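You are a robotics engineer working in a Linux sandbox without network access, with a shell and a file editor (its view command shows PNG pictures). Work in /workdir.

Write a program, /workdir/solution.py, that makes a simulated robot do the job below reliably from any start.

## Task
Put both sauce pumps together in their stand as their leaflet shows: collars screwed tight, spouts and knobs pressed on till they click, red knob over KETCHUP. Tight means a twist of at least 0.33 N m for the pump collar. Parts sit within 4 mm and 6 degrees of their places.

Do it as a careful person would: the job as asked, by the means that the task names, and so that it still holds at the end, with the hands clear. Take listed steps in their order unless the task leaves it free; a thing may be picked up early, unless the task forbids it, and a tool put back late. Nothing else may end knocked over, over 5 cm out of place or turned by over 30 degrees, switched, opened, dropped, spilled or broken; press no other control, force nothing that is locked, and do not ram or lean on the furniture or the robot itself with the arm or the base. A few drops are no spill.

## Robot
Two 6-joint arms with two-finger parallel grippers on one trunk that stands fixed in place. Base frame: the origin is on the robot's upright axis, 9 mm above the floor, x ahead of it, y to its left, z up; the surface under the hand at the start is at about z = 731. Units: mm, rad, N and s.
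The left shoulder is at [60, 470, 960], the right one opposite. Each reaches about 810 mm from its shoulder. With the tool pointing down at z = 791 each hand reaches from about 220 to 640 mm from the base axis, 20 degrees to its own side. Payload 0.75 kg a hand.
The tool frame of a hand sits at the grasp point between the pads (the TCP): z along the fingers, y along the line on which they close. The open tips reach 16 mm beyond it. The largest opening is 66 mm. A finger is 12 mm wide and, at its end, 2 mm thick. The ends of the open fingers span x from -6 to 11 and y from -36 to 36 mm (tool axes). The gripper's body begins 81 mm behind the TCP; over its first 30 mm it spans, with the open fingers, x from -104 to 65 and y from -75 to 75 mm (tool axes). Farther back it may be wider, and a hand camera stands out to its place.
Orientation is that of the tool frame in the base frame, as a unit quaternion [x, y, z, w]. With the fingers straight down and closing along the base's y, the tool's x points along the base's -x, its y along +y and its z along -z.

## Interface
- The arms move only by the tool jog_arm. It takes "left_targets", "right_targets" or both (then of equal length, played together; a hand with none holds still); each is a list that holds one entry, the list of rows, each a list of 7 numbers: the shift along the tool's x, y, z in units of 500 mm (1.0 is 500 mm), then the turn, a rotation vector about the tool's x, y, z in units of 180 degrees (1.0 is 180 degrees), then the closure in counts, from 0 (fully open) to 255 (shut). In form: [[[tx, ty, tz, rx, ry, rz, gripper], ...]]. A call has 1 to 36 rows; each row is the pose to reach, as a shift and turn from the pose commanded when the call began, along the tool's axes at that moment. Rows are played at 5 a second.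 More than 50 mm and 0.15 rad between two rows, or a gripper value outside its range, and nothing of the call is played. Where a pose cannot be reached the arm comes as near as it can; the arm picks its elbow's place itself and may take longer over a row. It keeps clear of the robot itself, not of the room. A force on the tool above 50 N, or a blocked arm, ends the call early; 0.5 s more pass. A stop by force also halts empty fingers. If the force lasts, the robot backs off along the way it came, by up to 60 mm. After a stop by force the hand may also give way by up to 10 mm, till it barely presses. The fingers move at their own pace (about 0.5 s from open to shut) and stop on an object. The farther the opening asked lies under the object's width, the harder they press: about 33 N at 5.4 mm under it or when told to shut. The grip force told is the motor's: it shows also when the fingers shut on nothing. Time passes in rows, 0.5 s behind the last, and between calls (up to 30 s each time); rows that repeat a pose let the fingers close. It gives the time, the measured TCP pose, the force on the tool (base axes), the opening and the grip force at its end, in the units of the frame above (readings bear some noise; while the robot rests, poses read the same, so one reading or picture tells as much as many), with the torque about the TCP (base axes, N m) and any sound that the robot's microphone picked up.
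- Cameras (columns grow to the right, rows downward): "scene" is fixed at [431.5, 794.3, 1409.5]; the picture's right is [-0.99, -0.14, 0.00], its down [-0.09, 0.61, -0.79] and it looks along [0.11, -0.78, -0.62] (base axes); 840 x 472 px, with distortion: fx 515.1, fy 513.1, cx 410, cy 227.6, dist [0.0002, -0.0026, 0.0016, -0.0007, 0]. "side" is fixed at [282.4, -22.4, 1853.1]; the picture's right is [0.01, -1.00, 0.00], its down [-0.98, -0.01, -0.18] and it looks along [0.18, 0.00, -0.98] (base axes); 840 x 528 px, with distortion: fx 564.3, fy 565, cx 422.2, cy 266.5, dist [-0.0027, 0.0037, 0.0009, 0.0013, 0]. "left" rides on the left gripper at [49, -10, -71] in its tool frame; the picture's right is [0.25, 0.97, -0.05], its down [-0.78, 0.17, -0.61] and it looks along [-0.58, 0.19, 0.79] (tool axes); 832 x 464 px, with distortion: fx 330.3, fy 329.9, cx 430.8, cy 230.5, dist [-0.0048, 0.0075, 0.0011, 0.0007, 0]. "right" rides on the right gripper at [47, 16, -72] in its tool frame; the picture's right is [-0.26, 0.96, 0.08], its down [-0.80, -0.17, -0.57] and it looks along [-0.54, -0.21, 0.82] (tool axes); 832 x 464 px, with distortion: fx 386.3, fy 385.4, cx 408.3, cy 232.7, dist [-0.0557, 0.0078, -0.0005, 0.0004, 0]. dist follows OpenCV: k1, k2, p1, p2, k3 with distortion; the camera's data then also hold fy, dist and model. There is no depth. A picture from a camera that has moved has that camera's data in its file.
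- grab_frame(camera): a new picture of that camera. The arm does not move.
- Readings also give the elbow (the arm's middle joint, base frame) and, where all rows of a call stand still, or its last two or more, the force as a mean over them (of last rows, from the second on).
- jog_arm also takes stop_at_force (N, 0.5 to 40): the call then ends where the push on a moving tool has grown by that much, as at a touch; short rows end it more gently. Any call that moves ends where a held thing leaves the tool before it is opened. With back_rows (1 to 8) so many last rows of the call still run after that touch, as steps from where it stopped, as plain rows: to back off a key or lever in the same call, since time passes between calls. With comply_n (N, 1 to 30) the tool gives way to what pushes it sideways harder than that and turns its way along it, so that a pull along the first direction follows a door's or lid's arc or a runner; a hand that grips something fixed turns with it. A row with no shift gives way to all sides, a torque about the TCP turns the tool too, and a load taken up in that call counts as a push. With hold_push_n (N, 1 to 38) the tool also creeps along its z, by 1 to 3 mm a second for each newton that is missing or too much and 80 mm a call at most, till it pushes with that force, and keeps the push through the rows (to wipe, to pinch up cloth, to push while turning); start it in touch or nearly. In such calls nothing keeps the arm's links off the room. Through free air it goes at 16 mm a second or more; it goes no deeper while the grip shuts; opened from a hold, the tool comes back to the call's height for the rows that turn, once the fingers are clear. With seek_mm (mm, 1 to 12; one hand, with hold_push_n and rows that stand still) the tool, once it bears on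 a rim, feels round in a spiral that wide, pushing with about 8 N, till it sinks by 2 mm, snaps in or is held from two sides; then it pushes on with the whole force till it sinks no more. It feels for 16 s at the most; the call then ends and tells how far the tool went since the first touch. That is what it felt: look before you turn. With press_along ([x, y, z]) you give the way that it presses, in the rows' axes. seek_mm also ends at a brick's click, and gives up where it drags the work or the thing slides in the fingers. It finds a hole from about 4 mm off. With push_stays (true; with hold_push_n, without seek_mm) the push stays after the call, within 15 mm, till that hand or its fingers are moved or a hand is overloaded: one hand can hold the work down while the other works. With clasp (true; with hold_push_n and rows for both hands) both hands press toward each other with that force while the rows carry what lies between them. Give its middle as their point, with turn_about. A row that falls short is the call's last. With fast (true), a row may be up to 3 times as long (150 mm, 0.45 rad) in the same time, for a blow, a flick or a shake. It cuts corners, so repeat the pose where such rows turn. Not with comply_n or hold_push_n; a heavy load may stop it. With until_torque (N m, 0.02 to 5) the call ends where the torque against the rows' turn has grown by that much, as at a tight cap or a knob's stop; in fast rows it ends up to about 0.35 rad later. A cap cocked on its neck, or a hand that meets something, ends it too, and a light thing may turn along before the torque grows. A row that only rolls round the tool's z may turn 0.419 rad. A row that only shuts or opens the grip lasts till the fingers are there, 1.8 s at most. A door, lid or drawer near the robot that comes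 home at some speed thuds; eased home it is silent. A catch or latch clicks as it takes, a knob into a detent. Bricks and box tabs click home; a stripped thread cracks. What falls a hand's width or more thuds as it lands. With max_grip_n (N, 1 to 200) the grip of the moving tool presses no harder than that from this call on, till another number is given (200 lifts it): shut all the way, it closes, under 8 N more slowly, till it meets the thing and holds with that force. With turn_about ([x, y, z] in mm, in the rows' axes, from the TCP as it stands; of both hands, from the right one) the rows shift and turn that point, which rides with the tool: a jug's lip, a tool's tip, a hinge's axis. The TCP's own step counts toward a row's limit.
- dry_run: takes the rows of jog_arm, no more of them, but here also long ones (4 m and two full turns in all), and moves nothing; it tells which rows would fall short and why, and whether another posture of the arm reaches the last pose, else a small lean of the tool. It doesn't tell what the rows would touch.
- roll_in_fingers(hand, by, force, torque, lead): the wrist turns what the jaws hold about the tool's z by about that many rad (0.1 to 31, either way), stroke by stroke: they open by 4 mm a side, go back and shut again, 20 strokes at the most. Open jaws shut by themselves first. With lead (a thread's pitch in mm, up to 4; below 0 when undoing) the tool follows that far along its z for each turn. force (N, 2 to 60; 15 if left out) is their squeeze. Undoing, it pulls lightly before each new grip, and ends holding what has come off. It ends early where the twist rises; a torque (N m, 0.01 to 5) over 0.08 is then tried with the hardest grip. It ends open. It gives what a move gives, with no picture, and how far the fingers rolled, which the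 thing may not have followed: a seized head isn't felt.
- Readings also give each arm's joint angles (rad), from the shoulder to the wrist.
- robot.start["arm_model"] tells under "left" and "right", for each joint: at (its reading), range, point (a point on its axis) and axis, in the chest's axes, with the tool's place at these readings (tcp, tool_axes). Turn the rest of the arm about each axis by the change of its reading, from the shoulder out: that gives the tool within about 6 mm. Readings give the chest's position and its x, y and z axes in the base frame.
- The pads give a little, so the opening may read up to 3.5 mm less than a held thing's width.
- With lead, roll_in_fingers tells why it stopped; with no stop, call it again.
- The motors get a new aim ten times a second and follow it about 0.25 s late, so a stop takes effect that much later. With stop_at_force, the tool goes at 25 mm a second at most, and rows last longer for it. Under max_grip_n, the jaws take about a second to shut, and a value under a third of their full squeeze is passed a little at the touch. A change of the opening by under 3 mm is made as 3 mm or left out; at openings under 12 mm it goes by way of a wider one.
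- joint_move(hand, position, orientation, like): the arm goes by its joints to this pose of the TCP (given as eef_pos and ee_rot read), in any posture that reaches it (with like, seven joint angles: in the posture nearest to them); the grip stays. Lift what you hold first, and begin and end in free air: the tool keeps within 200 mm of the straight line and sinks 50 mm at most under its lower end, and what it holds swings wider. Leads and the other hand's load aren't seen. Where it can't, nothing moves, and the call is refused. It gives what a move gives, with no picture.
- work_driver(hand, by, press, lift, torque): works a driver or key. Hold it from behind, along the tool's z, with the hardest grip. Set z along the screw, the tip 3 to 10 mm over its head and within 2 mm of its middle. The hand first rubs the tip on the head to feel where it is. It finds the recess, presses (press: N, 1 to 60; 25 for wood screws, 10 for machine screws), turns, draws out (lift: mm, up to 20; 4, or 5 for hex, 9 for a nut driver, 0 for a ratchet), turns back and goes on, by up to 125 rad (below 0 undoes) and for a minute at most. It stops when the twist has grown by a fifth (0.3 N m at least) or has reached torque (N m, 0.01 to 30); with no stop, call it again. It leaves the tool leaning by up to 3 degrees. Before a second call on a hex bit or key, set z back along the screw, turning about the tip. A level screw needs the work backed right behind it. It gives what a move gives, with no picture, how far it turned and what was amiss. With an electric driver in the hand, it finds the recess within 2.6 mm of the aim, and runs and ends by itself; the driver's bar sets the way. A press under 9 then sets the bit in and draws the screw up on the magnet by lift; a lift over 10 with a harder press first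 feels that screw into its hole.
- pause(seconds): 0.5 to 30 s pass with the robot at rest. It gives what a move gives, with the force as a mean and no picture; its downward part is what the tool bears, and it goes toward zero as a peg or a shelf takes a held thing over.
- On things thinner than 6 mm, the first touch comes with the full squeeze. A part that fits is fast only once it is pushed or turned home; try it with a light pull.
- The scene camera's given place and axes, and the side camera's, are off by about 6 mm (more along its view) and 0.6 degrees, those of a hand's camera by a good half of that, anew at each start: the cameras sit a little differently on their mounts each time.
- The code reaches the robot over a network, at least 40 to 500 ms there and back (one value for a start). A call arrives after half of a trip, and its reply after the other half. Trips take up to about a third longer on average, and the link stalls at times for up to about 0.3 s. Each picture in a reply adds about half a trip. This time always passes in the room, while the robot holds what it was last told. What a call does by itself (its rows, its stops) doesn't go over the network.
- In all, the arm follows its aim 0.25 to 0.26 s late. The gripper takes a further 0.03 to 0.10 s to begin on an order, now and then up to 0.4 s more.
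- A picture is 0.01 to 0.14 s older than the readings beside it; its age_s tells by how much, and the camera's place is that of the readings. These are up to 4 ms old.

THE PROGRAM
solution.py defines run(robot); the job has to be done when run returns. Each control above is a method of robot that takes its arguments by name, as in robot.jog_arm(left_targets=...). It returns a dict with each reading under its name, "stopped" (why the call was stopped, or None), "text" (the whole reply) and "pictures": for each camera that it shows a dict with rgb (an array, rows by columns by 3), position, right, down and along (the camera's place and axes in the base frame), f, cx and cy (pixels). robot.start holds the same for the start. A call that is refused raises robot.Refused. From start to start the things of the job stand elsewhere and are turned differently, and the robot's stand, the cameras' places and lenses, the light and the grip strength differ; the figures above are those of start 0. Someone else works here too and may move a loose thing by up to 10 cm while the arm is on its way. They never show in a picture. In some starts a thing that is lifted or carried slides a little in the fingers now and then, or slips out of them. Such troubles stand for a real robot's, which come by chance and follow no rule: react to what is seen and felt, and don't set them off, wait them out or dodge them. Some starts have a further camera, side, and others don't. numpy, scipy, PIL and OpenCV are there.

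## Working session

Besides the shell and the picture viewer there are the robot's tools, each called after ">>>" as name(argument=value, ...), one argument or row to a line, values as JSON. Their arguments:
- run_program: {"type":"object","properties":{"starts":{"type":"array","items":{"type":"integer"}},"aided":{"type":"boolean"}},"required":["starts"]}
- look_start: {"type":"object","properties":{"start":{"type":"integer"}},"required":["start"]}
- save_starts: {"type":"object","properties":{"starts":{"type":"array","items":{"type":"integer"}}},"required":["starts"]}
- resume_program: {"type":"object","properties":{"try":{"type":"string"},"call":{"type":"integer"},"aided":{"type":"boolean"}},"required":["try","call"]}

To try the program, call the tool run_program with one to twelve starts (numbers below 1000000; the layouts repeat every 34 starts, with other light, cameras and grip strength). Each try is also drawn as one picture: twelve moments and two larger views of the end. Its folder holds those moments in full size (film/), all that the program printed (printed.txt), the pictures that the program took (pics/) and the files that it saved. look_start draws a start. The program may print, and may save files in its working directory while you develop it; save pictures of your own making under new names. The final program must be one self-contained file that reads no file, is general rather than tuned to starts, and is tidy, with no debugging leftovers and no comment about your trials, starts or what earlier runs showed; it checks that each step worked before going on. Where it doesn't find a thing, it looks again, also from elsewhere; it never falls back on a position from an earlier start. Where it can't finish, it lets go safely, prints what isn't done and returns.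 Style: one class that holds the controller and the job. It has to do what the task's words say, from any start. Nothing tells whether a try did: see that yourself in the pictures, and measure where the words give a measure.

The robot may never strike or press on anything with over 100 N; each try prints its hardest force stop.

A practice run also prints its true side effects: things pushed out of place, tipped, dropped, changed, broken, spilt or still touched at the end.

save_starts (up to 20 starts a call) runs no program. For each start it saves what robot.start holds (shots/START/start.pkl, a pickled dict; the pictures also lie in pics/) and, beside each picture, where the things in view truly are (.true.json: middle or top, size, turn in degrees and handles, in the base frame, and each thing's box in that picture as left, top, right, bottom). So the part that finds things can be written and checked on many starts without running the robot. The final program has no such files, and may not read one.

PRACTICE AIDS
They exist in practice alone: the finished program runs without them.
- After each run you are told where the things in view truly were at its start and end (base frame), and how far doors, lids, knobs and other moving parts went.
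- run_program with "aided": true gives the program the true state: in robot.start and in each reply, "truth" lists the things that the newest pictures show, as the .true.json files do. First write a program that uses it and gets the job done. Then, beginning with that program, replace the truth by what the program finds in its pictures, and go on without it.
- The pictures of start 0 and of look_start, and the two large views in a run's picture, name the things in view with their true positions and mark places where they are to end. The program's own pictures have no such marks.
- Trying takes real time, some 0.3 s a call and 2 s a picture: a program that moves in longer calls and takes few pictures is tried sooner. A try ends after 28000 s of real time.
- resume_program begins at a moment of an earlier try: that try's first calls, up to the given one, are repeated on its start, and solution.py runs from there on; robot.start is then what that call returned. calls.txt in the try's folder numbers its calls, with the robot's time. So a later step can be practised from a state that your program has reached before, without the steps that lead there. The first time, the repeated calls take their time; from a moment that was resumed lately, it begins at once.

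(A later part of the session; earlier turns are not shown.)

```bash
cd /workdir && cat code/e_know.py
```

```text
# -------------------------------------------------------------------------------------------------- the job

FAINT, PLAIN = .2, .45
TIGHT, VERY_TIGHT = .42, .6
PASSING, SLIDING = (.2, .2, .2, .6, .6, .6), (.6, 2.6, .6, .8, .25, .8)


class PumpAssembly:
    """Knows where things are, moves the arms and does the job.

    All that has a place is a frame in one tree: parts hang from the mat, from the part that they sit in or from a
    hand. One Kalman filter holds these frames, the common scale of the parts and the offsets of the joints.
    A step that goes wrong raises RuntimeError and is tried again from what is then seen.
    """

    def __init__(self, robot):
        self.robot, self.net, self.random = robot, load_net(), np.random.default_rng(0)
        self.frames, self.parts, self.views, self.arms, self.cameras, self.seated = [], [], [], [], {}, {}
        self.offsets, self.moves, self.clicks = np.r_[-.03, np.zeros(12)], 0, 0
        self.surveyed, self.troubled, self.wanted = False, False, None
        self.P = np.diag(np.r_[.04, np.tile([.6, .5, .6, 1.7, 1.7, 4], 2) * DEG] ** 2)
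        self.mat = self.add_frame(None, np.eye(4), np.zeros(6), "mat")
        self.stand = self.add_part(STAND, (0, 0, .2, .7, .7, 0))
        self.landmarks = [self.mat] + [self.add_frame(self.mat, np.eye(4), (0, 0, 0, 1.5, 1.5, 0), f"holder{number}")
                                       for number in range(len(HOLDERS))]
        self.add_frame(self.mat, pose(about(Y, .52), (165, 0, 0)), shape="leaflets")
        for number, hand in enumerate(HANDS):
            self.arms.append(Record(hand=hand, shoulder=np.array([60., 470 * SIDE[hand], 960]), opening=WIDE_OPEN,
                                    slot=slice(1 + 6 * number, 7 + 6 * number), trim=np.zeros(6),
                                    parked=np.array([-.1 * SIDE[hand], -.45, 1.95, 0, 1.25, 0]), aim=None,
                                    in_step=False, held=None, squeeze=FULL_SQUEEZE, last_opening=WIDE_OPEN))
        self.note(robot.start)
        for arm, other in zip(self.arms, self.arms[::-1]):
            arm.other, arm.last_seen = other, arm.reading
            arm.tool = self.add_frame(None, np.eye(4), PASSING, arm=arm)
            arm.fingers = [self.add_frame(arm.tool, np.eye(4), shape="finger") for _ in range(2)]
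            arm.mount = inverse(arm.reading) @ camera_pose(robot.start["pictures"][arm.hand])
            self.cameras[arm.hand] = self.add_frame(arm.tool, arm.mount, (.35, .35, .35, 3, 3, 4))
        for name, picture in robot.start["pictures"].items():
            if name not in HANDS:
                self.cameras[name] = self.add_frame(None, camera_pose(picture), (.5, .5, .5, 7, 7, 7))

    # ------------------------------------------------------------------------------------- where things are

    @property
    def scale(self):
        return np.exp(self.offsets[0])

    def add_frame(self, parent, T, spread=None, shape=None, arm=None):
        frame = Record(parent=parent, T=T, shape=shape, arm=arm, slot=None, known=True, number=len(self.frames),
                       scales=shape not in (None, "finger"))
        self.frames.append(frame)
        if spread is not None:
            frame.slot, self.P = slice(len(self.P), len(self.P) + 6), np.pad(self.P, (0, 6))
            self.loosen(frame, spread)
        return frame

    def add_part(self, kind, spread):
        part = self.add_frame(self.mat, np.eye(4), spread, kind.name)
        vars(part).update(kind=kind, known=kind is STAND, bay=None, fit=None, doubted=False, home=False, picks=0, misses=0)
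        self.parts.append(part)
        return part

    def blur(self, frame, spread):
        """Makes a frame more unsure by a spread (degrees, mm); a held part turns about the grip."""
        root = np.diag(np.multiply(spread, [DEG] * 3 + [1] * 3))
        if frame.scales and frame.parent and frame.parent.arm:
            root[3:, :3] = skew(TIPS / 2 - frame.T[:3, 3]) @ root[:3, :3]
        self.P[frame.slot, frame.slot] += root @ root.T

    def loosen(self, frame, spread, keep=0.):
        """Makes a frame as unsure as the spread says, keeping a share of what was known."""
        self.P[frame.slot] *= keep
        self.P[:, frame.slot] *= keep
        self.blur(frame, np.multiply(spread, np.sqrt(1 - keep ** 2)))

    def size(self, frame):
        return self.scale if frame and frame.scales else 1

    def angles(self, arm):
        return arm.q + self.offsets[arm.slot]

    def base_of(self, frame):
        if frame.parent:
            return self.pose_of(frame.parent)
        return links(frame.arm.shoulder, self.angles(frame.arm))[3] if frame.arm else np.eye(4)

    def pose_of(self, frame):
        return self.base_of(frame) @ stretched(frame.T, self.size(frame.parent))

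    def in_world(self, frame, T):
        return self.pose_of(frame) @ stretched(T, self.size(frame))

    def in_frame(self, frame, W):
        return stretched(inverse(self.pose_of(frame)) @ W, 1 / self.size(frame))

    def hang(self, part, parent, spread):
        part.T, part.parent = self.in_frame(parent, self.pose_of(part)), parent
        self.loosen(part, spread)

    def twists(self, frame):
        """How a frame turns and shifts, about the origin, with each of the filter's unknowns."""
        J, base = self.twists(frame.parent) if frame.parent else np.zeros((6, len(self.P))), self.base_of(frame)
        R, shift = base[:3, :3], base[:3, :3] @ frame.T[:3, 3] * self.size(frame.parent)
        if frame.arm:
            J[:, frame.arm.slot] = joint_twists(frame.arm.shoulder, self.angles(frame.arm))
        if frame.parent and frame.parent.scales:
            J[3:, 0] += shift
        if frame.slot:
            J[:, frame.slot] = np.block([[R, 0 * R], [skew(base[:3, 3] + shift) @ R, R * self.size(frame.parent)]])
        return J

    def belief(self):
        return self.offsets, [frame.T for frame in self.frames], self.P.copy()

    def believe(self, belief, step=None):
        self.offsets, poses, self.P = belief[0], belief[1], belief[2].copy()
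        for frame, T in zip(self.frames, poses):
            frame.T = nudged(T, step[frame.slot]) if frame.slot and step is not None else T
        if step is not None:
            self.offsets = self.offsets + step[:len(self.offsets)]

    # ---------------------------------------------------------------------------------------------- looking

    def in_sight(self, view):
        """The frames that a view may show, and their meshes and poses in its camera."""
        to_camera, frames, items = inverse(self.pose_of(view.camera)), [], []
        for frame in self.frames:
            if frame.shape and frame.known and (view.moves == self.moves or not frame.parent or not frame.parent.arm):
                shape, M = MESHES[frame.shape], scaled(to_camera @ self.pose_of(frame), self.size(frame))
                middle = apply(M, shape.middle)
                if (np.abs(middle[:2]) < middle[2] * view.centre * 1.1 / view.focal + 1.7 * shape.radius).all():
                    frames.append(frame)
                    items.append((shape, M))
        return frames, items

    def fit(self, views, wanted, shaken=False):
        """Fits all that is unsure to the outlines of some frames; gives (points matched, points due) for each."""
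        start, step, numbers = self.belief(), np.zeros(len(self.P)), {frame.number for frame in wanted}
        if shaken:
            step = self.random.multivariate_normal(step, self.P, check_valid="ignore", method="eigh")
            self.believe(start, step)
        for cooling in .55 ** np.arange(12):
            H, g, widest, tally = np.zeros_like(self.P), np.zeros_like(step), 0, np.zeros((len(self.frames), 2))
            for view in views:
                frames, items = self.in_sight(view)
                which = [k for k, frame in enumerate(frames) if frame.number in numbers
                         and (frame.shape != "finger" or frame.parent is view.camera.parent)]
                edge, C = outline(items, view.focal, 9, which), self.pose_of(view.camera)
                slope = np.c_[edge.normal, -(edge.normal * edge.P[:, :2]).sum(1) / edge.P[:, 2]] @ C[:3, :3].T
                zoom = view.focal / edge.P[:, 2]
                rows = np.c_[np.cross(apply(C, edge.P), slope), slope] * zoom[:, None]
                spread, moves, camera = np.zeros(len(rows)), {}, self.twists(view.camera)
                for k in np.unique(edge.item):
                    A, own = self.twists(frames[k]) - camera, edge.item == k
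                    A[3:, 0] -= C[:3, :3] @ items[k][1][:3, 3] * frames[k].scales
                    spread[own], moves[k] = np.sqrt(np.abs((rows[own] @ (A @ self.P @ A.T) * rows[own]).sum(1))), A
                spread, grain = np.minimum(spread, 25) * cooling, np.hypot(.6, .2 * zoom)
                offset, trust, hidden = edge_offsets(view, edge, 2.5 * spread + 4 * grain)
                weight = trust / (1 + (offset / (1.5 * grain + 1.2 * spread)) ** 2) ** 2 / (grain ** 2 + spread ** 2 / 10)
                for k, A in moves.items():
                    own = edge.item == k
                    terms = np.c_[rows[own], offset[own], grain[own]]
                    S = terms.T @ (terms * weight[own, None]) * 25 / (25 + own.sum())
                    S -= np.outer(S[7], S[7]) / (S[7, 7] + 6)
                    H, g = H + A.T @ S[:6, :6] @ A, g + A.T @ S[:6, 6]
                    due = own & ~hidden
                    tally[frames[k].number] += (due & (trust > 0) & (np.abs(offset) < 2 * grain)).sum(), due.sum()
                    widest = max(widest, np.median(spread[own] / grain[own]))
            P = np.linalg.solve(np.eye(len(H)) + self.P @ H, self.P)
            step = P @ (g + H @ step)
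            self.believe(start, step)
            if widest < .6 and cooling < 1:
                break
        self.P = (P + P.T) / 2
        return tally

    def take_in(self, pictures):
        """Corrects what is known by new pictures, and notes which parts do not show where they should."""
        views = [develop(self.net, picture) for picture in pictures.values()]
        for view, name in zip(views, pictures):
            view.camera, view.moves = self.cameras[name], self.moves
        wanted, fingers = self.landmarks + self.parts, []
        for arm in self.arms:
            if arm.hand in pictures:
                self.note_pose(arm, camera_pose(pictures[arm.hand]) @ inverse(arm.mount), arm.q)
            keep, arm.last_seen = np.exp(-span(arm.last_seen, arm.reading) / 150), arm.reading
            arm.tool.T = nudged(np.eye(4), gap(np.eye(4), arm.tool.T) * keep)
            self.loosen(arm.tool, PASSING, keep)
            for finger, side in zip(arm.fingers, (np.eye(4), MIRROR)):
                finger.T = side @ pose(at=Y * arm.width / 2)
            fingers += arm.fingers * (not self.surveyed)
        start, tries = self.belief(), []
        while len(tries) < (2 if self.surveyed else 12) and not any(found.quality > .62 for found in tries):
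            matched, due = self.fit(views, wanted + fingers, bool(tries)).T
            quality = sum(matched[frame.number] for frame in wanted) / (sum(due[frame.number] for frame in wanted) + 10)
            tries.append(Record(quality=quality, belief=self.belief(), matched=matched, due=due))
            self.believe(start)
        best = max(tries, key=lambda found: found.quality)
        for part in self.parts:
            part.fit = best.matched[part.number] / best.due[part.number] if best.due[part.number] >= 20 else None
        amiss = [part.number for part in self.parts if part.fit is not None and part.fit < .3]
        if amiss and self.surveyed:
            self.fit(views, [frame for frame in wanted if frame.number not in amiss])
        elif best.quality > .4 or self.surveyed:
            self.believe(best.belief)
        else:
            return 0
        for view in views:
            view.camera = Record(parent=self.mat, T=self.in_frame(self.mat, self.pose_of(view.camera)), slot=None,
                                 arm=None)
        self.views = self.views[-11:] + views
        return best.quality

    def pictures(self, *cameras):
        return {name: self.listen(self.robot.grab_frame(camera=name))["pictures"][name] for name in cameras}

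    def look(self, *cameras):
        """Takes pictures in; a loose part that does not show at its place is followed if it plainly shows nearby."""
        self.take_in(self.pictures(*cameras))
        for part in self.parts * self.surveyed:
            if part.parent is self.mat and part.bay is None and part.fit is not None:
                was, views = part.T, self.views[-len(cameras):]
                part.doubted = part.fit < FAINT and not (self.find(part, views) > PLAIN and norm((part.T - was)[:3, 3]) < 150)
                if part.doubted:
                    part.T, part.known, part.fit = was, True, 0
                    self.lay(part, 1.5)

    def inspect(self, part, *cameras):
        """Looks at a part and tells whether it may be there; where it shows badly, poses farther off are tried."""
        def score(poses):
            return likeness(part.kind, self.in_frame(self.mat, self.in_world(part.parent, poses)), views)

        self.look(*cameras)
        views, loose = self.views[-len(cameras):], part.parent is self.mat
        if part.fit is not None and part.fit < PLAIN:
            tries, former = [(part.fit, self.belief())], score(part.T)
            self.loosen(part, (2.5, 12, 2.5, 5, 1, 5) if part.parent.arm else (5, 5, 8, 4, 4, 1 if loose else 4))
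            start = self.belief()
            poses = nudged(part.T, 1.5 * self.random.multivariate_normal(np.zeros(6), self.P[part.slot, part.slot], 1000))
            for part.T in [part.T, *poses[np.argsort(-score(poses))[:4]]]:
                matched, due = self.fit(views, [part])[part.number]
                if matched > max(PLAIN, part.fit + .15) * (due + 5) and score(part.T) > former - .1:
                    tries.append((matched / (due + 5), self.belief()))
                self.believe(start)
            part.fit, best = max(tries, key=lambda found: found[0])
            self.believe(best)
        return part.fit is None or part.fit > FAINT or not loose and score(part.T) > .3

    def ground(self, points, margin=0):
        """The height of the mat or the table under points of the mat's frame."""
        return np.where((np.abs(points[..., :2] + (19.9, 0)) + margin < (159.9, 410.2)).all(-1), 0, TABLE_Z)

    def guesses(self, kind, views):
        """Place by place, likely poses (in the mat's frame) of a kind of part among the pixels that no known part explains."""
        worth, sights, open_views = kind.worth, [np.zeros((0, 7))], []
        for view in views:
            rows, columns = np.nonzero(worth[view.labels] > .5)
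            rays, labels, C = rays_through(view, rows, columns), view.labels.copy(), view.camera.T
            landing = apply(C, rays * -C[2, 3] / np.minimum(rays @ C[2, :3], -.01)[:, None])
            taken = np.zeros_like(labels)
            taken[rows, columns] = cast([item for item in self.in_sight(view)[1] if worth[item[0].labels].max() > .5], rays)[1]
            taken = cv2.dilate(taken, np.ones((9, 9)))[rows, columns] > 0
            taken |= (np.abs(landing[:, :2] + (70, 0)) > (320, 620)).any(1)
            labels[rows[taken], columns[taken]] = BEYOND
            open_views.append(Record(**{**vars(view), "labels": labels}))
            sights.append(np.c_[0 * rays + C[:3, 3], rays @ C[:3, :3].T, labels[rows, columns]][~taken])
        sights = np.concatenate(sights)
        if len(sights) < 12:
            return

        def climb(poses):
            for size in .6 ** np.arange(7):
                steps = self.random.normal(0, size, (len(poses), 24, 6)) * (np.arange(24) > 0)[:, None]
                tries = nudged(poses[:, None] @ middle, steps * [.07, .07, .2, wide, wide, 2.5]) @ inverse(middle)
                scores = likeness(kind, tries, open_views)
                poses, scores = tries[np.arange(len(poses)), scores.argmax(1)], scores.max(1)
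                best = np.argsort(-scores)[:int(6 + 14 * size)]
                poses, scores = poses[best], scores[best]
            return poses, scores

        count, wide, middle = 1500, 1 + kind.shape.radius / 9, pose(at=kind.dots.mean(0))
        origin, ray, label = np.split(self.random.choice(sights, count), [3, 6], axis=1)
        poses = pose(about(Z, self.random.uniform(0, 2 * np.pi, count))) @ self.random.choice(kind.rests, count)
        poses[::8] = pose(turn(self.random.normal(0, .5, (len(poses[::8]), 3)))) @ poses[::8]
        dot = kind.dots[(self.random.random((count, len(kind.dots))) + (kind.shape.labels[kind.faces] == label)).argmax(1)]
        dot = (poses @ pose(at=dot))[:, :3, 3]
        fall = np.minimum(ray[:, 2:], -.02)
        level = np.where(np.arange(count) % 4, self.ground(origin + ray * (dot - origin)[:, 2:] / fall),
                         self.random.uniform(0, 125, count))
        poses = shifted(poses, origin + ray * (level[:, None] + (dot - origin)[:, 2:]) / fall - dot)
        poses = poses[np.argsort(-likeness(kind, poses, open_views) + .2 * (level > 0))]
        turned = np.array([pose(about(Z, azimuth * DEG)) @ rest for rest in kind.rests for azimuth in range(
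            0, 360 // kind.turns if abs(rest[2, 2]) > .99 else 360, 30)])
        for _ in range(4):
            best = climb(poses[:12])[0][0]
            lowest = apply(best, kind.shape.V)[:, 2].min()
            near, scores = climb(np.r_[shifted(turned, ((best - turned) @ middle)[:, :3, 3] * [1, 1, 0] + lowest * Z), best[None]])
            found = []
            for T in near[scores > max(.8 * scores[0], .3)]:
                if len(found) < 5 and all(span(T @ middle, nearest_like(kind, other, T) @ middle, 25) > 8 for other in found):
                    found.append(T)
            yield found
            poses = poses[np.argsort(norm(((poses - best) @ middle)[:, :2, 3]) < 50, kind="stable")]

    def find(self, part, views):
        """Seeks a part in some views; tells how well it fits there."""
        self.hang(part, self.mat, np.zeros(6))
        former, part.known, tries = [part.T] if part.known else [], False, [(0, part.T)]
        for poses in itertools.chain([former], self.guesses(part.kind, views)):
            for part.T in poses:
                for _ in range(2):
                    part.known = True
                    self.loosen(part, (5, 5, 6, 3, 3, 2.5))
                    matched, due = self.fit(views, [part])[part.number]
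                    tries += [(matched / (due + 15), part.T)] * int(matched > .3 * (due + 15))
                    if not .15 < matched / (due + 15) < .65:
                        break
            part.known = False
            if max(found[0] for found in tries) > .5:
                break
        part.fit, part.T = max(tries, key=lambda found: found[0])
        part.known = bool(part.fit > 0)
        self.lay(part, 1.5)
        if part.known and part.kind.name == "knob":
            part.red = self.redness(part, L.knob)
        return part.fit

    def lay(self, part, slack):
        """Takes a loose part not to sink into the ground, and to rest flat on it if it nearly does."""
        kind, points = part.kind, apply(part.T, part.kind.shape.V)
        sunk = (self.ground(points, 6) - points[:, 2]).max()
        part.T = shifted(part.T, max(sunk - 1.2 * (kind.name != "ball"), 0) * Z)
        middle = apply(part.T, kind.shape.middle)
        if kind.name == "ball":
            part.T = pose(at=middle - kind.shape.middle)
            return self.loosen(part, (0, 0, 0, slack, slack, 1))
        if kind.turns == ROUND:
            part.T = part.T @ pose(about(Z, np.arctan2(part.T[2, 1], part.T[2, 0])))
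        for up in kind.rests[:2, 2, :3] if kind.name == "spout" else [*kind.rests[:, 2, :3], -Z]:
            flat = swung(part.T, aligning(part.T[:3, :3] @ up, Z), middle)
            air, rocking = apply(flat, kind.shape.V)[:, 2].min() - self.ground(middle), .3 if abs(up[2]) > .99 else 1
            if part.T[2, :3] @ up > .9 and span(flat, part.T, max(kind.shape.radius, 40)) < 3.5 and abs(air) < 3:
                part.T = shifted(flat, -air * Z)
                return self.loosen(part, (rocking, rocking, slack, slack, slack, .5))
        return self.loosen(part, (2.5, 2.5, 1.5 * slack, slack, slack, 1))

    def redness(self, frame, label, side=0):
        """How red the pixels with a label are on a frame, or on its one side."""
        colours = [np.zeros((0, 3))]
        for view in self.views:
            rows, columns = np.nonzero(view.labels == label)
            rays, M = rays_through(view, rows, columns), inverse(self.in_frame(frame, self.pose_of(view.camera)))
            depth, _, owner = cast([(MESHES[frame.shape], M)], rays)
            colours.append(view.rgb[rows, columns][(owner == 0) & (apply(inverse(M), rays * depth[:, None])[:, 1] * side >= 0)])
        red, green, _ = np.concatenate(colours).T
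        return np.median((red - green) / (red + green + 1)) if len(red) else 0
```

```bash
cd /workdir && cat code/f_move.py code/g_plan.py
```

```text
    # ----------------------------------------------------------------------------------------------- moving

    def note_pose(self, arm, reading, q):
        arm.reading, arm.q = reading, joints(arm.shoulder, reading, q)[0] if abs(q[4]) > .05 else q

    def listen(self, reply):
        self.clicks += any(sound in reply.get("text", "").partition("heard")[2] for sound in ("click", "snap"))
        return reply

    def note(self, reply):
        for arm in self.arms:
            at, quaternion, angles, arm.width, arm.force, arm.moment = (np.array(reply[f"{arm.hand}_{name}"]) for name in (
                "eef_pos", "ee_rot", "joint angles", "gripper_width", "contact_force", "moment"))
            self.note_pose(arm, pose(Rotation.from_quat(quaternion).as_matrix(), at),
                           np.delete(angles, 2) * np.where([1, 0, 0, 1, 0, 1], -SIDE[arm.hand], 1))
        self.moves += 1
        self.listen(reply)

    def play(self, arm, aims, pushing=False):
        """Sets the fingers, then commands the tool through poses; those of a push may lie out of reach."""
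        rows, arm.last_opening = [arm.aim] * (1 + 2 * (arm.opening != arm.last_opening)), arm.opening
        for aim in aims:
            last, step = rows[-1], gap(rows[-1], aim)
            count = int(max(norm(step[:3]) / .14, norm(step[3:]) / 47)) + 1
            rows += [nudged(last, step * (k + 1) / count) for k in range(count)]
        while len(rows) > 1:
            steps = gap(np.eye(4), inverse(arm.aim) @ np.array(rows[1:37]))
            steps = steps[np.cumsum(norm(steps[:, :3]) > 2.9) == 0]
            targets = np.c_[steps[:, 3:] / 500, steps[:, :3] / np.pi, [round(255 - 255 * arm.opening / WIDE_OPEN)] * len(steps)]
            reply = self.robot.jog_arm(**{f"{arm.hand}_targets": [targets.tolist()]}, max_grip_n=arm.squeeze)
            self.note(reply)
            rows = rows[len(steps):]
            arm.aim = rows[0]
            if reply["stopped"] or "out of reach" in reply["text"] or norm((arm.aim - arm.reading)[:3, 3]) > 80:
                for each in self.arms:
                    each.aim, each.in_step = each.reading, False
                if pushing and not reply["stopped"]:
                    return
                raise RuntimeError(f"the {arm.hand} arm was {reply['stopped'] or 'left short of its aim'}")

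    def drive(self, arm, path, push=None):
        """Takes the joints along a path, making up for sag and friction; in touch, with a push (N) at the tips."""
        if not arm.in_step:
            self.hop(arm, arm.q)
        path = np.array(path) - self.offsets[arm.slot]
        (sag, play), steps, ways = sag_and_play(path), np.diff(np.r_[arm.q[None], path], axis=0), [np.zeros(6)]
        moving = np.abs(steps).sum(0) > LEAST_MOVE
        for step in steps:
            ways.append(np.clip(ways[-1] + 2 * step / LEAST_MOVE, -1, 1) * moving)
        aims = path - sag + ways[1:] * play + arm.trim
        if push is not None:
            aims += [np.r_[np.cross(apply(links(arm.shoulder, q)[3], TIPS), push), push] @ joint_twists(arm.shoulder, q)
                     / STIFFNESS for q in path]
        self.play(arm, links(arm.shoulder, np.r_[aims, aims[-1:]])[3], push is not None)
        if push is None and abs(arm.q[4]) > .15:
            free = span(links(arm.shoulder, path[-1])[3], arm.reading, 100) < 4
            arm.trim = np.clip(.85 * arm.trim + .3 * (path[-1] - arm.q) * moving * free, -.25 * DEG, .25 * DEG)

    def reach(self, arm, T, near=None):
        return joints(arm.shoulder, T @ inverse(arm.tool.T), self.angles(arm) if near is None else near)

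    def trace(self, arm, tools):
        """The joint angles that take the tool on through a row of poses."""
        path = [self.angles(arm)]
        for T in tools:
            path.append(self.reach(arm, T, path[-1])[0].clip(JOINT_LOW - .06, JOINT_HIGH + .06))
        if span(links(arm.shoulder, path[-1])[3] @ arm.tool.T, tools[-1]) > 1 + span(tools[0], tools[-1]) / 8:
            raise RuntimeError(f"the {arm.hand} arm does not reach that far")
        return path[1:]

    def glide(self, arm, T, pace=10, push=None):
        """Moves the tool in a straight line, by about so many mm a row; gives the step that is then missing."""
        here = self.pose_of(arm.tool)
        self.drive(arm, self.trace(arm, nudged(here, np.outer(eased(span(here, T) / pace), gap(here, T)))), push)
        return gap(self.pose_of(arm.tool), T)

    def close_in(self, arm, T, within=1., pace=10):
        """Glides and corrects until the tool is within so many mm of the pose; tells whether the way was free."""
        for _ in range(4):
            missing = self.glide(arm, T, pace)
            if norm(missing[3:]) > 7 or norm(missing * [60, 60, 60, 1, 1, .5]) < within:
                break
        return norm(missing[3:]) < 3.5

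    def wiggle(self, arm, T):
        """Presses lightly toward a pose while the tool circles, so that a part slips off a rim and into its hole."""
        angles = np.arange(18) * .8
        circle = np.c_[np.cos(angles), np.sin(angles), 0 * angles] * np.interp(angles, [0, 10, angles[-1]], [1, 3, 0])[:, None]
        self.drive(arm, self.trace(arm, shifted(T, circle)), -Z)

    def open_to(self, arm, opening):
        arm.opening = min(opening, WIDE_OPEN)
        self.play(arm, [])

    def room(self, tools, balls, obstacles, far):
        """For each solid and each tool pose, how far it stays from balls that ride with the tool, up to far."""
        groups = np.pad(balls, ((0, -len(balls) % 16), (0, 0)), "edge").reshape(-1, 16, 4).astype("f")
        centres, found = groups[..., :3].mean(1), [np.full(len(tools), far, "f")]
        reach = (norm(groups[..., :3] - centres[:, None]) + groups[..., 3]).max(1) + far
        for shape, W, size in obstacles:
            M = (inverse(W) @ tools / size).astype("f")
            coarse = apply(M, centres).astype("f")
            for body in SOLIDS[shape]:
                i, j = np.nonzero(distance_to(body, coarse) * size < reach)
                if len(i):
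                    points = groups[j, :, :3] @ M[i, :3, :3].swapaxes(1, 2) + M[i, None, :3, 3]
                    found.append(found[0].copy())
                    np.minimum.at(found[-1], i, (distance_to(body, points) * size - groups[j, :, 3]).min(1))
        return np.array(found)

    def obstacles(self, but=None):
        return [("platform", np.eye(4), 1), ("ground", self.pose_of(self.mat), self.scale)] + [
            (frame.shape, self.pose_of(frame), self.scale) for frame in self.frames
            if frame.shape in SOLIDS and frame.known and frame is not but and not (frame.parent and frame.parent.arm)]

    def load(self, arm):
        """Balls round a hand and what it holds, in the tool's frame."""
        balls = hand_balls(max(arm.width, arm.opening))
        if arm.held:
            balls = np.r_[balls, np.insert(apply(scaled(arm.held.T, self.scale), arm.held.kind.cloud), 3, 3, axis=1)]
        return balls

    def apart(self, arm, path, others):
        """For each posture of an arm, how far it stays from the other arm in any of its postures."""
        found = []
        for one, postures in ((arm, path), (arm.other, others)):
            balls = [(0, 0, -5, 40), (0, 40, -70, 55), (0, -40, -70, 55), (40, 0, -90, 42), (-70, 0, -120, 50),
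                     (0, 0, -135, 50), (0, 0, -200, 55)]
            if one.held:
                balls.append((*apply(one.held.T, one.held.kind.shape.middle), one.held.kind.shape.radius))
            balls, (_, fore, _, tool) = np.array(balls), links(one.shoulder, np.array(postures))
            found += [np.concatenate([apply(tool, balls[:, :3]), apply(fore, np.outer([60, 150, 230], X))], 1),
                      np.r_[balls[:, 3], 55, 55, 55]]
        own, radii, theirs, their_radii = found
        return (norm(own[:, :, None, None] - theirs) - radii[:, None, None] - their_radii).min((1, 2, 3))

    def routes(self, arm, start, goal):
        """Ways from one posture to another, the plainest first."""
        def raised(q, height):
            tool = links(arm.shoulder, q)[3][:3, 3]
            return q - np.eye(6)[1] * max(height - tool[2], 0) / max(norm(tool - arm.shoulder), 300)

        heights = links(arm.shoulder, np.array([start, goal]))[3][:, 2, 3]
        for height in heights.min() + np.array([0, 30, 60, 100, 140, 190, 250, 320]):
            yield [start, raised(start, height), raised((start + goal) / 2, height), raised(goal, height), goal]
        for number in range(60):
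            via = [raised(q, height + self.random.uniform(20, 200)) + self.random.normal(0, number / 300, 6)
                   for q, height in zip((start, goal), heights)]
            between = arm.parked + self.random.random() * ((via[0] + via[1]) / 2 - arm.parked)
            yield np.clip([start, via[0], between, via[1], goal], JOINT_LOW + [0, 0, .35, 0, 0, 0], JOINT_HIGH)

    def travel(self, arm, goal, other_is_busy=False):
        """Takes an arm to a posture on a way that keeps clear of everything; the other arm makes room unless it is busy."""
        start, balls, obstacles, best = self.angles(arm), self.load(arm), self.obstacles(), (np.inf,)
        if norm(goal - start) < .01:
            return
        for stops in self.routes(arm, start, goal):
            path = joint_line(stops, .018)
            tools = links(arm.shoulder, path)[3]
            room, way = self.room(tools, balls, obstacles, 30).min(0), np.r_[0, np.cumsum(span(tools[1:], tools[:-1], 100))]
            need = np.minimum(min(room[0], 8) - 2 + .2 * way, min(room[-1], 8) - 2 + .2 * (way[-1] - way)).clip(None, 28)
            lack = ((need - room) / (need.clip(0) + 6)).max(initial=0)
            if room.min() >= min(room[0], room[-1], 5) - 2:
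                best = min(best, (way[-1] + 1500 * lack, path, room), key=lambda found: found[0])
            if not lack:
                break
        if not np.isfinite(best[0]):
            raise RuntimeError(f"the {arm.hand} arm finds no free way")
        _, path, room = best
        gaps = self.apart(arm, path, [self.angles(arm.other)])
        if gaps.min() < min(gaps[0] - 3, 15) and goal is not arm.parked:
            if other_is_busy:
                return
            self.park(arm.other)
        changes = np.diff(path, axis=0)
        stretched_wrist = (np.abs(path[1:, 4]) < .2) & (norm(changes[:, 3:]) > .003)
        cuts = np.diff(stretched_wrist) | stretched_wrist[1:] & (norm(np.diff(changes, axis=0)) > .01)
        for leg in np.split(np.arange(len(changes)), np.flatnonzero(cuts) + 1):
            if stretched_wrist[leg[0]]:
                with contextlib.suppress(self.robot.Refused):
                    self.hop(arm, path[leg[-1] + 1] - self.offsets[arm.slot])
                    continue
            self.cruise(arm, path[leg[0]:leg[-1] + 2], room[leg[0]:leg[-1] + 2])

    def cruise(self, arm, path, room):
        """Drives along a path, slowly at its ends, with a part in hand and where there is little room."""
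        tools = links(arm.shoulder, path)[3]
        steps = np.maximum(span(tools[1:], tools[:-1], 335), 200 * np.abs(np.diff(path, axis=0)).max(1)) + 1e-6
        way = np.cumsum(steps) - steps / 2
        pace = np.minimum(5 * np.sqrt(np.minimum(way, steps.sum() - way)), 5 + 1.3 * np.minimum(room[1:], room[:-1]).clip(0))
        rows = np.r_[0, np.cumsum(steps / pace.clip(None, 26 if arm.held else 50))]
        marks = np.linspace(0, rows[-1], int(rows[-1]) + 2)[1:]
        self.drive(arm, np.transpose([np.interp(marks, rows, angles) for angles in path.T]))

    def hop(self, arm, q):
        """An absolute move by the joints: it passes a stretched wrist, and afterward the commanded pose is known exactly."""
        aim = links(arm.shoulder, q - sag_and_play(q)[0])[3]
        like = np.insert(q * np.where([1, 0, 0, 1, 0, 1], -SIDE[arm.hand], 1), 2, 0)
        self.note(self.robot.joint_move(hand=arm.hand, position=aim[:3, 3].tolist(), like=like.tolist(),
                                        orientation=Rotation.from_matrix(aim[:3, :3]).as_quat().tolist()))
        arm.aim, arm.in_step = aim, span(links(arm.shoulder, q)[3], arm.reading) < 30
        if not arm.in_step:
            raise RuntimeError(f"the {arm.hand} arm was held up")

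    def park(self, arm):
        self.travel(arm, arm.parked)

    def make_room(self, arm, postures):
        if self.apart(arm, postures, [self.angles(arm.other)]).min() < 15:
            self.park(arm.other)

    def watch(self, arm, point, others=(), rise=30, nearest=170):
        """Puts a hand where its camera sees a point from about so many degrees above, clear of the other's postures."""
        radial, others = np.arctan2(*(point - arm.shoulder)[1::-1]), [*others, self.angles(arm.other)]
        aside, above, distance = (grid.ravel() for grid in np.meshgrid(
            np.arange(-60, 61, 15), np.arange(15, 76, 10), nearest + np.array([0, 40, 90, 160])))
        R = tool_axes(radial + aside * DEG, (52 - above) * DEG)
        eyes = point - R @ arm.mount[:3, 2] * distance[:, None]
        postures, margin = self.reach(arm, pose(R, eyes - R @ arm.mount[:3, 3]), np.zeros(6))
        cost = np.abs(aside) / 40 + np.abs(above - rise) / 15 + distance / 60 + 99 * (margin < .03)
        arm.opening, tools = WIDE_OPEN, links(arm.shoulder, postures)[3]
        cost += 99 * (self.room(tools, self.load(arm), self.obstacles(), 30).min(0) < 28)
        cost += (99 if len(others) > 1 else 2) * (self.apart(arm, postures, others) < 18)
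        ring = point + 14 * np.array([X, Y, -X, -Y, 0 * Z])
        bodies = [(MESHES[shape], scaled(W, size)) for shape, W, size in self.obstacles() if shape in MESHES]
        bodies += [(MESHES["finger"], self.pose_of(finger)) for finger in arm.other.fingers]
        for k in itertools.takewhile(lambda k: cost[k] < min(cost.min() + 9, 60), np.argsort(cost)):
            to_camera = inverse(tools[k] @ arm.mount)
            points = apply(to_camera, ring)
            cost[k] += (cast([(shape, to_camera @ W) for shape, W in bodies], points / points[:, 2:])[0]
                        < points[:, 2] - 30).sum() + self.random.random() / 2 - 9
        if cost.min() > 50:
            return False
        self.travel(arm, postures[cost.argmin()], len(others) > 1)
        return span(tools[cost.argmin()], self.pose_of(arm.tool)) < 40

    # --------------------------------------------------------------------------------------------- planning

    def grips_of(self, holds):
        return stretched(holds.tips, self.scale) @ pose(at=-TIPS)

    def crowding(self, tools, openings, obstacles, lenient=False):
        """The cost of being near to things, at tool poses and on the way there."""
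        cost = np.zeros(len(tools))
        for back, opening in itertools.product((0, 14, 34), np.unique(openings)):
            i = np.flatnonzero((openings == opening) & np.isfinite(cost))
            room = self.room(backed(tools[i], back), hand_balls(opening * self.scale), obstacles, 12)
            cost[i] = np.maximum(cost[i], np.where(room < .5 - 2 * lenient, np.inf,
                                                   8 * np.exp(-room.clip(-2) / 2.5) - .06).sum(0))
        return cost

    def strain(self, arm, tools, lift, lenient=False):
        """The cost of tool poses to an arm that must also lift them and draw them back."""
        cost, i = np.full(len(tools), np.inf), np.flatnonzero(tools[:, 2, 2] < .1)
        i = i[norm(tools[i, :3, 3] - HAND * tools[i, :3, 2] - arm.shoulder) < norm(UPPER_ARM) + FOREARM]
        q, margin = joints(arm.shoulder, tools[i])
        moved, margins = joints(arm.shoulder, np.array([shifted(tools[i], lift * Z), backed(tools[i], 45)]), q)
        margin, bend = np.minimum(margin, margins.min(0)), (np.r_[q[None], moved][..., 4] * np.sign(q[:, 4])).min(0)
        cost[i] = np.where(margin < -.03 * lenient, np.inf, 1.5 * np.exp(-margin.clip(-1) / .06) + 6 * np.exp(-bend.clip(0) / .14)
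                           + .15 * (q[:, 3] ** 2 + q[:, 5] ** 2) + 2 * (1 + tools[i, 2, 2]) ** 2)
        return cost

    def holds(self, arm, part, places, grips, openings, lift, lenient=False):
        """For each place of a part and each grip, the least cost of holding it so, and the tool's pose."""
        tools = places[:, None, None] @ stretched(part.kind.likes, self.scale) @ grips[:, None]
        shape, tools = tools.shape[:3], tools.reshape(-1, 4, 4)
        cost = self.strain(arm, tools, lift, lenient)
        i = np.flatnonzero(np.isfinite(cost))
        cost[i] += self.crowding(tools[i], np.broadcast_to(openings[:, None], shape).ravel()[i], self.obstacles(part),
                                 lenient)
        best = cost.reshape(shape).argmin(2) + np.arange(0, len(cost), shape[2]).reshape(shape[:2])
        return cost[best], tools[best]

    def spots(self, part):
        """Poses in which a part can be laid down: in the open, a spout also in a holder, at a pinch just as it is held."""
        kind, mat, obstacles, arm = part.kind, self.pose_of(self.mat), self.obstacles(part), part.parent.arm
        rests = kind.rests[:2 if kind.turns == ROUND or kind.name == "spout" else 1]
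        if arm and arm.tries > 3:
            R, balls = (inverse(mat) @ self.pose_of(part))[:3, :3], self.load(arm)
            lowest = (apply(pose(R) @ inverse(part.T), balls[:, :3])[:, 2] - balls[:, 3]).min()
            rests = [pose(R, -(R @ kind.shape.middle) * [1, 1, 0] - lowest / self.scale * Z)]

        def room(poses, balls, *ignored):
            things = [thing for thing in obstacles if thing[0] not in ("ground", *ignored)]
            return self.room(mat @ stretched(poses, self.scale), np.insert(balls, 3, 0, axis=1), things, rim + 70).min(0)

        points = np.array(list(itertools.product(range(-290, 100, 15), range(-400, 401, 20), [0.])))
        points[:, 2], rim = self.ground(points), min(kind.shape.radius, 65) + 12
        points = points[np.ptp(self.ground(points[:, None] + rim * np.array([X, Y, -X, -Y, 0 * Z])), axis=1) == 0]
        openness = room(pose(at=points), np.outer([10, 60], Z))
        points = points[np.unique([(norm(apply(mat, points)[:, :2] - wish) - 5 * openness).argmin()
                                   for wish in ((340, 0), (380, 260), (380, -260))])]
        poses = np.array([pose(about(Z, azimuth * DEG), point) @ rest for point in points for rest in rests
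                          for azimuth in range(0, 360 // kind.turns if abs(rest[2, 2]) > .99 else 360, 30)])
        poses = poses[(np.ptp(self.ground(apply(poses, kind.cloud)), axis=1) == 0) & (room(poses, kind.cloud) > 15)]
        if kind.name == "spout":
            upright = np.array([pose(about(Z, azimuth * DEG), (x, y, 0)) for x, y, *_ in HOLDERS[3::5]
                                for azimuth in range(0, 360, 30)])
            poses = np.r_[poses, upright[room(upright, kind.cloud, "mat") > 10]]
        return mat @ stretched(poses, self.scale)

    def plan(self, part, goals, patience):
        """The cost, arm and grip for taking a part to one of some poses, and the spot where it is laid down first, if any."""
        kind, grips, openings = part.kind, self.grips_of(part.kind.holds), part.kind.holds.openings
        own = kind.holds.costs + self.crowding(grips, openings, [(kind.name, np.eye(4), self.scale)]) / 2
        own += 3 * max(part.misses - 1, 0) * self.random.random(len(own))

        def costs(places, lift, wanted):
            found = np.full((len(places), 2, len(grips)), np.inf)
            for number, arm in enumerate(self.arms):
                i = np.flatnonzero(np.isfinite(np.broadcast_to(wanted, (2, len(grips)))[number]))
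                if len(i) and len(places):
                    found[:, number, i] = self.holds(arm, part, places, grips[i], openings[i], lift)[0]
            return found

        start = costs(self.pose_of(part)[None], 35, own)[0] + own
        end = costs(goals, kind.mouth - kind.drop + 14, own).min(0, initial=np.inf)
        totals, spots = (start + end)[None], []
        if not totals.min() < start.min() + (end + own).min() + patience and np.isfinite(start.min() + end.min()):
            spots = self.spots(part)
            for wanted in (np.minimum(start, end), own):
                between, onward = costs(spots, 30, wanted), end
                for _ in range(3):
                    via = between + (between + own + onward).min((1, 2), keepdims=True) + patience
                    onward = np.minimum(end, via.min(0, initial=np.inf))
                totals = start + np.r_[end[None], via]
                if totals.min() < 30 + patience:
                    break
        spot, number, grip = np.unravel_index(totals.argmin(), totals.shape)
        return Record(cost=totals.min(), arm=self.arms[number], grip=grip, spot=spots[spot - 1] if spot else None)
```

```bash
cd /workdir && head -300 code/h_job.py
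```

```text
    # ---------------------------------------------------------------------------------------------- finding

    def find_stand(self, pictures):
        """Places the stand by the pictures, then each camera by the stand."""
        tops = []
        for picture in pictures.values():
            view, C = develop(self.net, picture), camera_pose(picture)
            rays = rays_through(view, *np.nonzero((view.labels == L.rim) | (view.labels == L.well))) @ C[:3, :3].T
            points = C[:3, 3] + rays * (830 - C[2, 3]) / rays[:, 2:]
            tops.append(points[self.random.random(len(rays)) < (norm(points - C[:3, 3]) / view.focal / 2) ** 2])
        tops = np.concatenate(tops)
        tops = tops[norm(tops[:, :2]) < 900]
        if len(tops) < 50:
            return False
        self.mat.T = pose(at=np.median(tops, 0) - 80 * Z)
        self.loosen(self.mat, (.03, .03, 5, 20, 20, 10))
        return any([self.take_in({name: pictures[name]}) for name in sorted(pictures, reverse=True)])

    def look_round(self, arm):
        """Takes views of a hand's side of the table, and behind the stand once it is known what stands in the way."""
        for x, y, z in ((-170, 70, 30), (10, 190, 30), (-160, 300, 30), (-20, 380, 30), (85, 50, 8))[:4 + self.surveyed]:
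            if self.watch(arm, apply(self.mat.T, (x, y * SIDE[arm.hand], z)), rise=35 + z, nearest=160 + 4 * z):
                self.look(arm.hand)

    def survey(self):
        """Finds the stand and all the parts."""
        if not self.find_stand(self.pictures(*self.cameras)):
            for arm in self.arms:
                self.drive(arm, joint_line([self.angles(arm), self.angles(arm) - [0, .1, 0, 0, .1, 0]]))
            raise RuntimeError("the stand is not to be seen")
        for arm in self.arms:
            self.look_round(arm)
        for kind in sorted(KINDS.values(), key=lambda kind: -kind.shape.radius):
            for _ in kind.bays:
                self.find(self.add_part(kind, np.zeros(6)), self.views)
        self.ketchup = max((1, -1), key=lambda side: self.redness(self.stand, L.ketchup, side))
        self.surveyed = True
        return True

    def seek(self, part):
        """Looks for a part round its last place, all over the table and closely at each hint; tells whether it plainly shows."""
        def by_distance(T):
            return sorted(self.arms, key=lambda arm: norm(self.in_world(self.mat, T)[:3, 3] - arm.shoulder))

        def fit_near(T, distance):
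            arm = by_distance(T)[0]
            if self.watch(arm, apply(self.in_world(self.mat, T), part.kind.shape.middle), rise=65, nearest=distance):
                self.look(arm.hand)
            return self.find(part, self.views[-1:])

        was, part.known, part.doubted, self.views = part.T, False, False, []
        self.look(*(name for name in self.cameras if name not in HANDS))
        if fit_near(was, 300) > PLAIN:
            return True
        for arm in [None] + by_distance(was):
            if arm:
                self.look_round(arm)
            if self.find(part, self.views) > PLAIN:
                return True
            part.known = False
            hints = [poses[0] for poses in self.guesses(part.kind, self.views) if poses]
            if any(fit_near(T, 160 + 1.3 * part.kind.shape.radius) for T in hints[:2]):
                return part.fit > PLAIN
        return self.find(part, self.views) > PLAIN

    # --------------------------------------------------------------------------------------------- handling

    def approach(self, arm, part, holds, number):
        """Brings the fingers round a part for one of its grips, by what the hand's camera sees; gives the tool's pose."""
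        kind, grip, opening = part.kind, self.grips_of(holds)[number], holds.openings[[number]]
        planned = self.holds(arm, part, self.pose_of(part)[None], grip[None], opening, 35)[1][0, 0]
        arm.opening, arm.release, arm.grasp = opening[0] * self.scale, opening, holds.widths[number] * self.scale
        self.make_room(arm, self.reach(arm, planned[None], np.zeros(6))[0])
        self.travel(arm, self.reach(arm, backed(planned, 45), np.zeros(6))[0])
        for back in (16, 0):
            if part.bay is None:
                self.lay(part, 1 + back / 8)
            else:
                self.stir(part)
            part.known = self.inspect(part, arm.hand) or part.bay is not None
            tool = nearest_like(kind, self.pose_of(part), planned @ inverse(grip), self.scale) @ grip
            if not part.known or span(tool, planned, 50) > 9:
                raise RuntimeError(f"the {kind.name} has moved")
            free = np.isfinite(self.crowding(tool[None], opening, self.obstacles(part), lenient=True)[0])
            if not (free and self.close_in(arm, backed(tool, back), 1.3 + back / 12)):
                raise RuntimeError(f"the way to the {kind.name} is blocked")
        return tool

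    def pick(self, arm, part, number):
        """Takes a part with one of its grips and lifts it."""
        tool = self.approach(arm, part, part.kind.holds, number)
        slip = gap(np.eye(4), inverse(self.pose_of(arm.tool)) @ tool) * [0, 1, 0, 1, 0, 1]
        self.open_to(arm, 0)
        arm.held, arm.tries, part.parent = part, 0, arm.tool
        part.T = nudged(np.eye(4), slip) @ inverse(self.grips_of(part.kind.holds)[number])
        self.loosen(part, (1.3, 4, 1.3, 1.3, .6, 1.3))
        self.check_grip(arm)
        self.glide(arm, shifted(tool, 35 * Z))
        self.check_held(arm, arm.hand)

    def grips_well(self, arm):
        return max(arm.grasp - 5, .6) < arm.width < arm.grasp + 3

    def check_grip(self, arm):
        if not self.grips_well(arm):
            raise RuntimeError(f"the {arm.held.kind.name} is not in the grip")

    def check_held(self, arm, *cameras):
        self.check_grip(arm)
        if not self.inspect(arm.held, *cameras):
            raise RuntimeError(f"the {arm.held.kind.name} has slid in the grip")

    def withdraw(self, arm):
        """Opens the hand and draws it back."""
        arm.held, arm.squeeze = None, FULL_SQUEEZE
        self.open_to(arm, max(arm.release[0] * self.scale, arm.width + 6))
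        self.glide(arm, backed(self.pose_of(arm.tool), 42))

    def carry(self, arm, places, height):
        """Takes the held part to so many mm over the best of some places; gives its pose there and the arm's postures."""
        part = arm.held
        costs, tools = self.holds(arm, part, places, inverse(part.T)[None], arm.release, height, lenient=True)
        if not np.isfinite(costs.min()):
            raise RuntimeError(f"the {part.kind.name} sits badly in the hand")
        tool = tools[costs.argmin(), 0]
        postures = self.reach(arm, shifted(tool, np.outer([height, height / 2, 0], Z)), np.zeros(6))[0]
        self.make_room(arm, postures)
        self.travel(arm, postures[0])
        self.blur(part, SLIDING)
        self.check_grip(arm)
        return tool @ part.T, postures

    def set_down(self, arm, spots):
        """Lays the held part down on the best of some spots."""
        part, kind = arm.held, arm.held.kind
        spot = self.carry(arm, spots, 26)[0]
        if kind.name == "spout" and spot[2, 2] > .9:
            holder = self.landmarks[4 if self.in_frame(self.mat, spot)[1, 3] > 0 else 9]
            self.lower_in(arm, Record(kind=kind, bay=0, host=holder, T=self.in_frame(self.mat, spot)))
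        else:
            self.inspect(part, arm.hand)
            self.close_in(arm, nearest_like(kind, spot, self.pose_of(part), self.scale) @ inverse(part.T), 2, 6)
        self.hang(part, self.mat, (3, 3, 3, 2, 2, 2))
        self.withdraw(arm)
        part.known = self.inspect(part, arm.hand)
        self.lay(part, 1)

    def recover(self):
        """After trouble, lets go of what the hands do not hold well and draws them out of tight places."""
        self.troubled = True
        for arm in self.arms:
            part, here = arm.held, self.pose_of(arm.tool)
            if part and not self.grips_well(arm):
                if arm.width > 1.2 and here[2, 3] > self.mat.T[2, 3] + 25 and self.inspect(part, arm.hand):
                    arm.grasp = arm.width
                else:
                    self.hang(part, self.mat, np.zeros(6))
                    part.T, part.known, arm.held = shifted(part.T, -part.T[2, 3] * Z), False, None
            if arm.opening == 0 and not arm.held:
                self.withdraw(arm)
                continue
            ways = np.array([shifted(here, by * Z) if arm.held else backed(here, by / 2) for by in range(0, 101, 20)])
            room = self.room(ways, self.load(arm), self.obstacles(), 8).min(0)
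            if room.argmax():
                self.glide(arm, ways[room.argmax()])

    # ------------------------------------------------------------------------------------------- assembling

    def berth(self, kind, bay):
        """Where a kind of part belongs in a bay: the part that takes it, and its pose there."""
        return Record(kind=kind, bay=bay, host=self.seated.get((kind.host, bay), self.stand), T=pose(at=kind.seat * [1, bay, 1]))

    def over(self, berth, height=0):
        """The pose of a part on its way in, so many mm over its berth.

        High up, a collar goes by the top of the plunger. The grate leans, to leave room for a finger at the stand's wall.
        """
        kind, aside = berth.kind, np.zeros(3)
        T = self.in_world(berth.host, shifted(berth.T, kind.mouth * Z))
        T = pose(aligning(T[:3, 2], self.mat.T[:3, 2]) @ T[:3, :3], T[:3, 3])
        if kind.name == "collar":
            top = self.in_world(self.seated["plunger", berth.bay], pose(at=73 * Z))
            aside = (inverse(T) @ top)[:3, 3] * [1, 1, 0] * np.interp(height, [24, 34], [0, 1])
        T = T @ pose(at=aside + (height - kind.mouth) * self.scale * Z)
        return T @ swung(np.eye(4), about(Y, -20 * DEG), -21.5 * self.scale * X) if kind.name == "grate" else T

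    def stir(self, frame):
        """Allows for the play of a seated part and of those that it sits in."""
        while frame is not self.mat:
            rocking = .1 * (frame.parent is not self.mat)
            self.blur(frame, (rocking, rocking, .5, .5, .5, rocking))
            frame = frame.parent

    def onlookers(self, arm, point, postures, rise=30):
        """The cameras for an arm's work at a point: its own, and the other hand's if that can be brought to bear."""
        watched = norm(point - arm.other.shoulder) < 900 and self.watch(arm.other, point, postures, rise)
        return [arm.hand, arm.other.hand] if watched else [arm.hand]

    def lower_in(self, arm, berth):
        """Lines the held part up over a berth and lowers it in, a push fit only into the mouth; gives the cameras used.

        A single camera judges distance poorly, so further attempts then aim nearer to it and farther from it.
        """
        part, kind, tight = arm.held, berth.kind, berth.bay and berth.kind.force

        def goal(height):
            return nearest_like(kind, shifted(self.over(berth, height), aside), planned @ part.T, self.scale)

        def tool_at(height):
            return goal(height) @ inverse(part.T)

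        def miss(height):
            return gap(self.pose_of(part), goal(height))[3:]

        def has_entered(height):
            self.blur(part, SLIDING)
            self.check_held(arm, *cameras)
            return apply(self.pose_of(part) - goal(height), kind.shape.V[kind.shape.V[:, 2] < 2])[:, 2].max() < 3.3

        def coax(height):
            self.wiggle(arm, shifted(self.pose_of(arm.tool), miss(height).clip(-5, 5)))
            if tight and miss(height)[2] < -1.5:
                self.press(arm, shifted(self.pose_of(arm.tool), miss(height)), kind.force)

        def enter(mouth, attempt):
            sight = unit((self.pose_of(part) - self.pose_of(self.cameras[arm.hand]))[:3, 3] * [1, 1, 0])
            aside[:] = sight * (0, -4, 4)[attempt] * (len(cameras) == 1)
            for _ in range(3):
                self.close_in(arm, tool_at(mouth + 4), 1)
                held_up = miss(mouth + 4)[2] < -8
                self.check_held(arm, *cameras)
                if held_up and miss(mouth + 4)[2] < -8:
                    raise RuntimeError(f"something lies in the way of the {kind.name}")
                if norm(miss(mouth + 4)[:2]) < 1.2:
                    break
            height = max(mouth - 7, kind.drop)
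            self.glide(arm, tool_at(height), 3)
            if miss(height)[2] > -3.5 and (kind.name == "ball" or mouth < 11 and attempt or has_entered(height)):
                return True
            coax(height)
            return has_entered(height)

        place, postures = self.carry(arm, self.over(berth, kind.drop)[None], kind.mouth - kind.drop + 14)
        planned, aside = place @ inverse(part.T), np.zeros(3)
        cameras = self.onlookers(arm, self.over(berth, kind.mouth)[:3, 3], postures, 30 if berth.bay else 55)
        self.stir(berth.host)
        self.check_held(arm, *cameras)
        for mouth in (kind.mouth - 23, 22.3) if kind.name == "collar" else (kind.mouth,):
            if not any(enter(mouth, attempt) for attempt in range(3)):
                raise RuntimeError(f"the {kind.name} does not go in")
        if not (tight or self.close_in(arm, tool_at(kind.drop), 2, 7)):
            coax(kind.drop)
            self.close_in(arm, tool_at(kind.drop), 2, 7)
            if norm(miss(kind.drop)[:2]) > 5:
                raise RuntimeError(f"the {kind.name} is pushed aside")
        return cameras

    def insert(self, arm, berth):
        """Puts the held part in; a push fit is pressed at least hard enough to stay."""
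        part, kind = arm.held, berth.kind
        part.clicks = self.clicks
        cameras = self.lower_in(arm, berth)
        way, arm.held = gap(self.pose_of(part), self.over(berth, kind.drop))[3:], None
        self.seat(part, berth, self.in_frame(berth.host, self.pose_of(part)))
        self.loosen(part, (1.5, 1.5, 2, 1, 1, 3))
        self.point_ahead(arm, part, cameras)
        part.T = shifted(berth.T, kind.drop * Z * (kind.proud > 3))
        self.loosen(part, (2, 2, 3, 1, 1, 3))
        if kind.force:
            self.press(arm, shifted(self.pose_of(arm.tool), way), kind.force)
        self.withdraw(arm)
        self.check_seat(part, *cameras)

    def point_ahead(self, arm, part, cameras):
        """Turns a spout that the hand holds in its socket until it points to the front of its lid and of the stand."""
        for _ in range(3 * (part.kind.name == "spout")):
            self.blur(part, (1.5, 1.5, 4, .3, .3, .5))
            self.inspect(part, *cameras)
            off = np.mean([heading(self.in_frame(frame, self.pose_of(part))) for frame in (part.parent, self.stand)])
            self.robot.say("point_ahead", round(off / DEG, 1), part.fit)
            if abs(off) < 1.5 * DEG:
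                break
            self.glide(arm, swung(self.pose_of(arm.tool), about(Z, -off), self.pose_of(part)[:3, 3]), 2)
            part.T = part.T @ pose(about(Z, -off))

    def seat(self, part, berth, T):
        part.T, part.parent, part.bay, part.known = T, berth.host, berth.bay, True
        self.seated[berth.kind.name, berth.bay] = part

    def pose_in(self, berth, part):
        """The pose of a part in the host of a berth, if it lies there; else None."""
        kind = berth.kind
        T, level = nearest_like(kind, self.in_frame(berth.host, self.pose_of(part)), berth.T), pose(at=min(kind.mouth, 2 * kind.shape.middle[2]) * Z * (not kind.pushes))
        miss = gap(berth.T @ level, T @ level)
        self.robot.say("pose_in", kind.name, miss / ([DEG] * 3 + [1] * 3), part.fit)
        straight = norm(miss[:2]) < (16 if kind.proud > 3 else 4) * DEG and abs(miss[2]) < (20 if kind.proud > 3 else 6) * DEG
        return T if straight and norm(miss[3:5]) < 4.5 and -6 < miss[5] < kind.proud else None

    def check_seat(self, part, *cameras):
        """Makes sure that a part lies in its berth; what is hidden in the barrel must not show anywhere near."""
```

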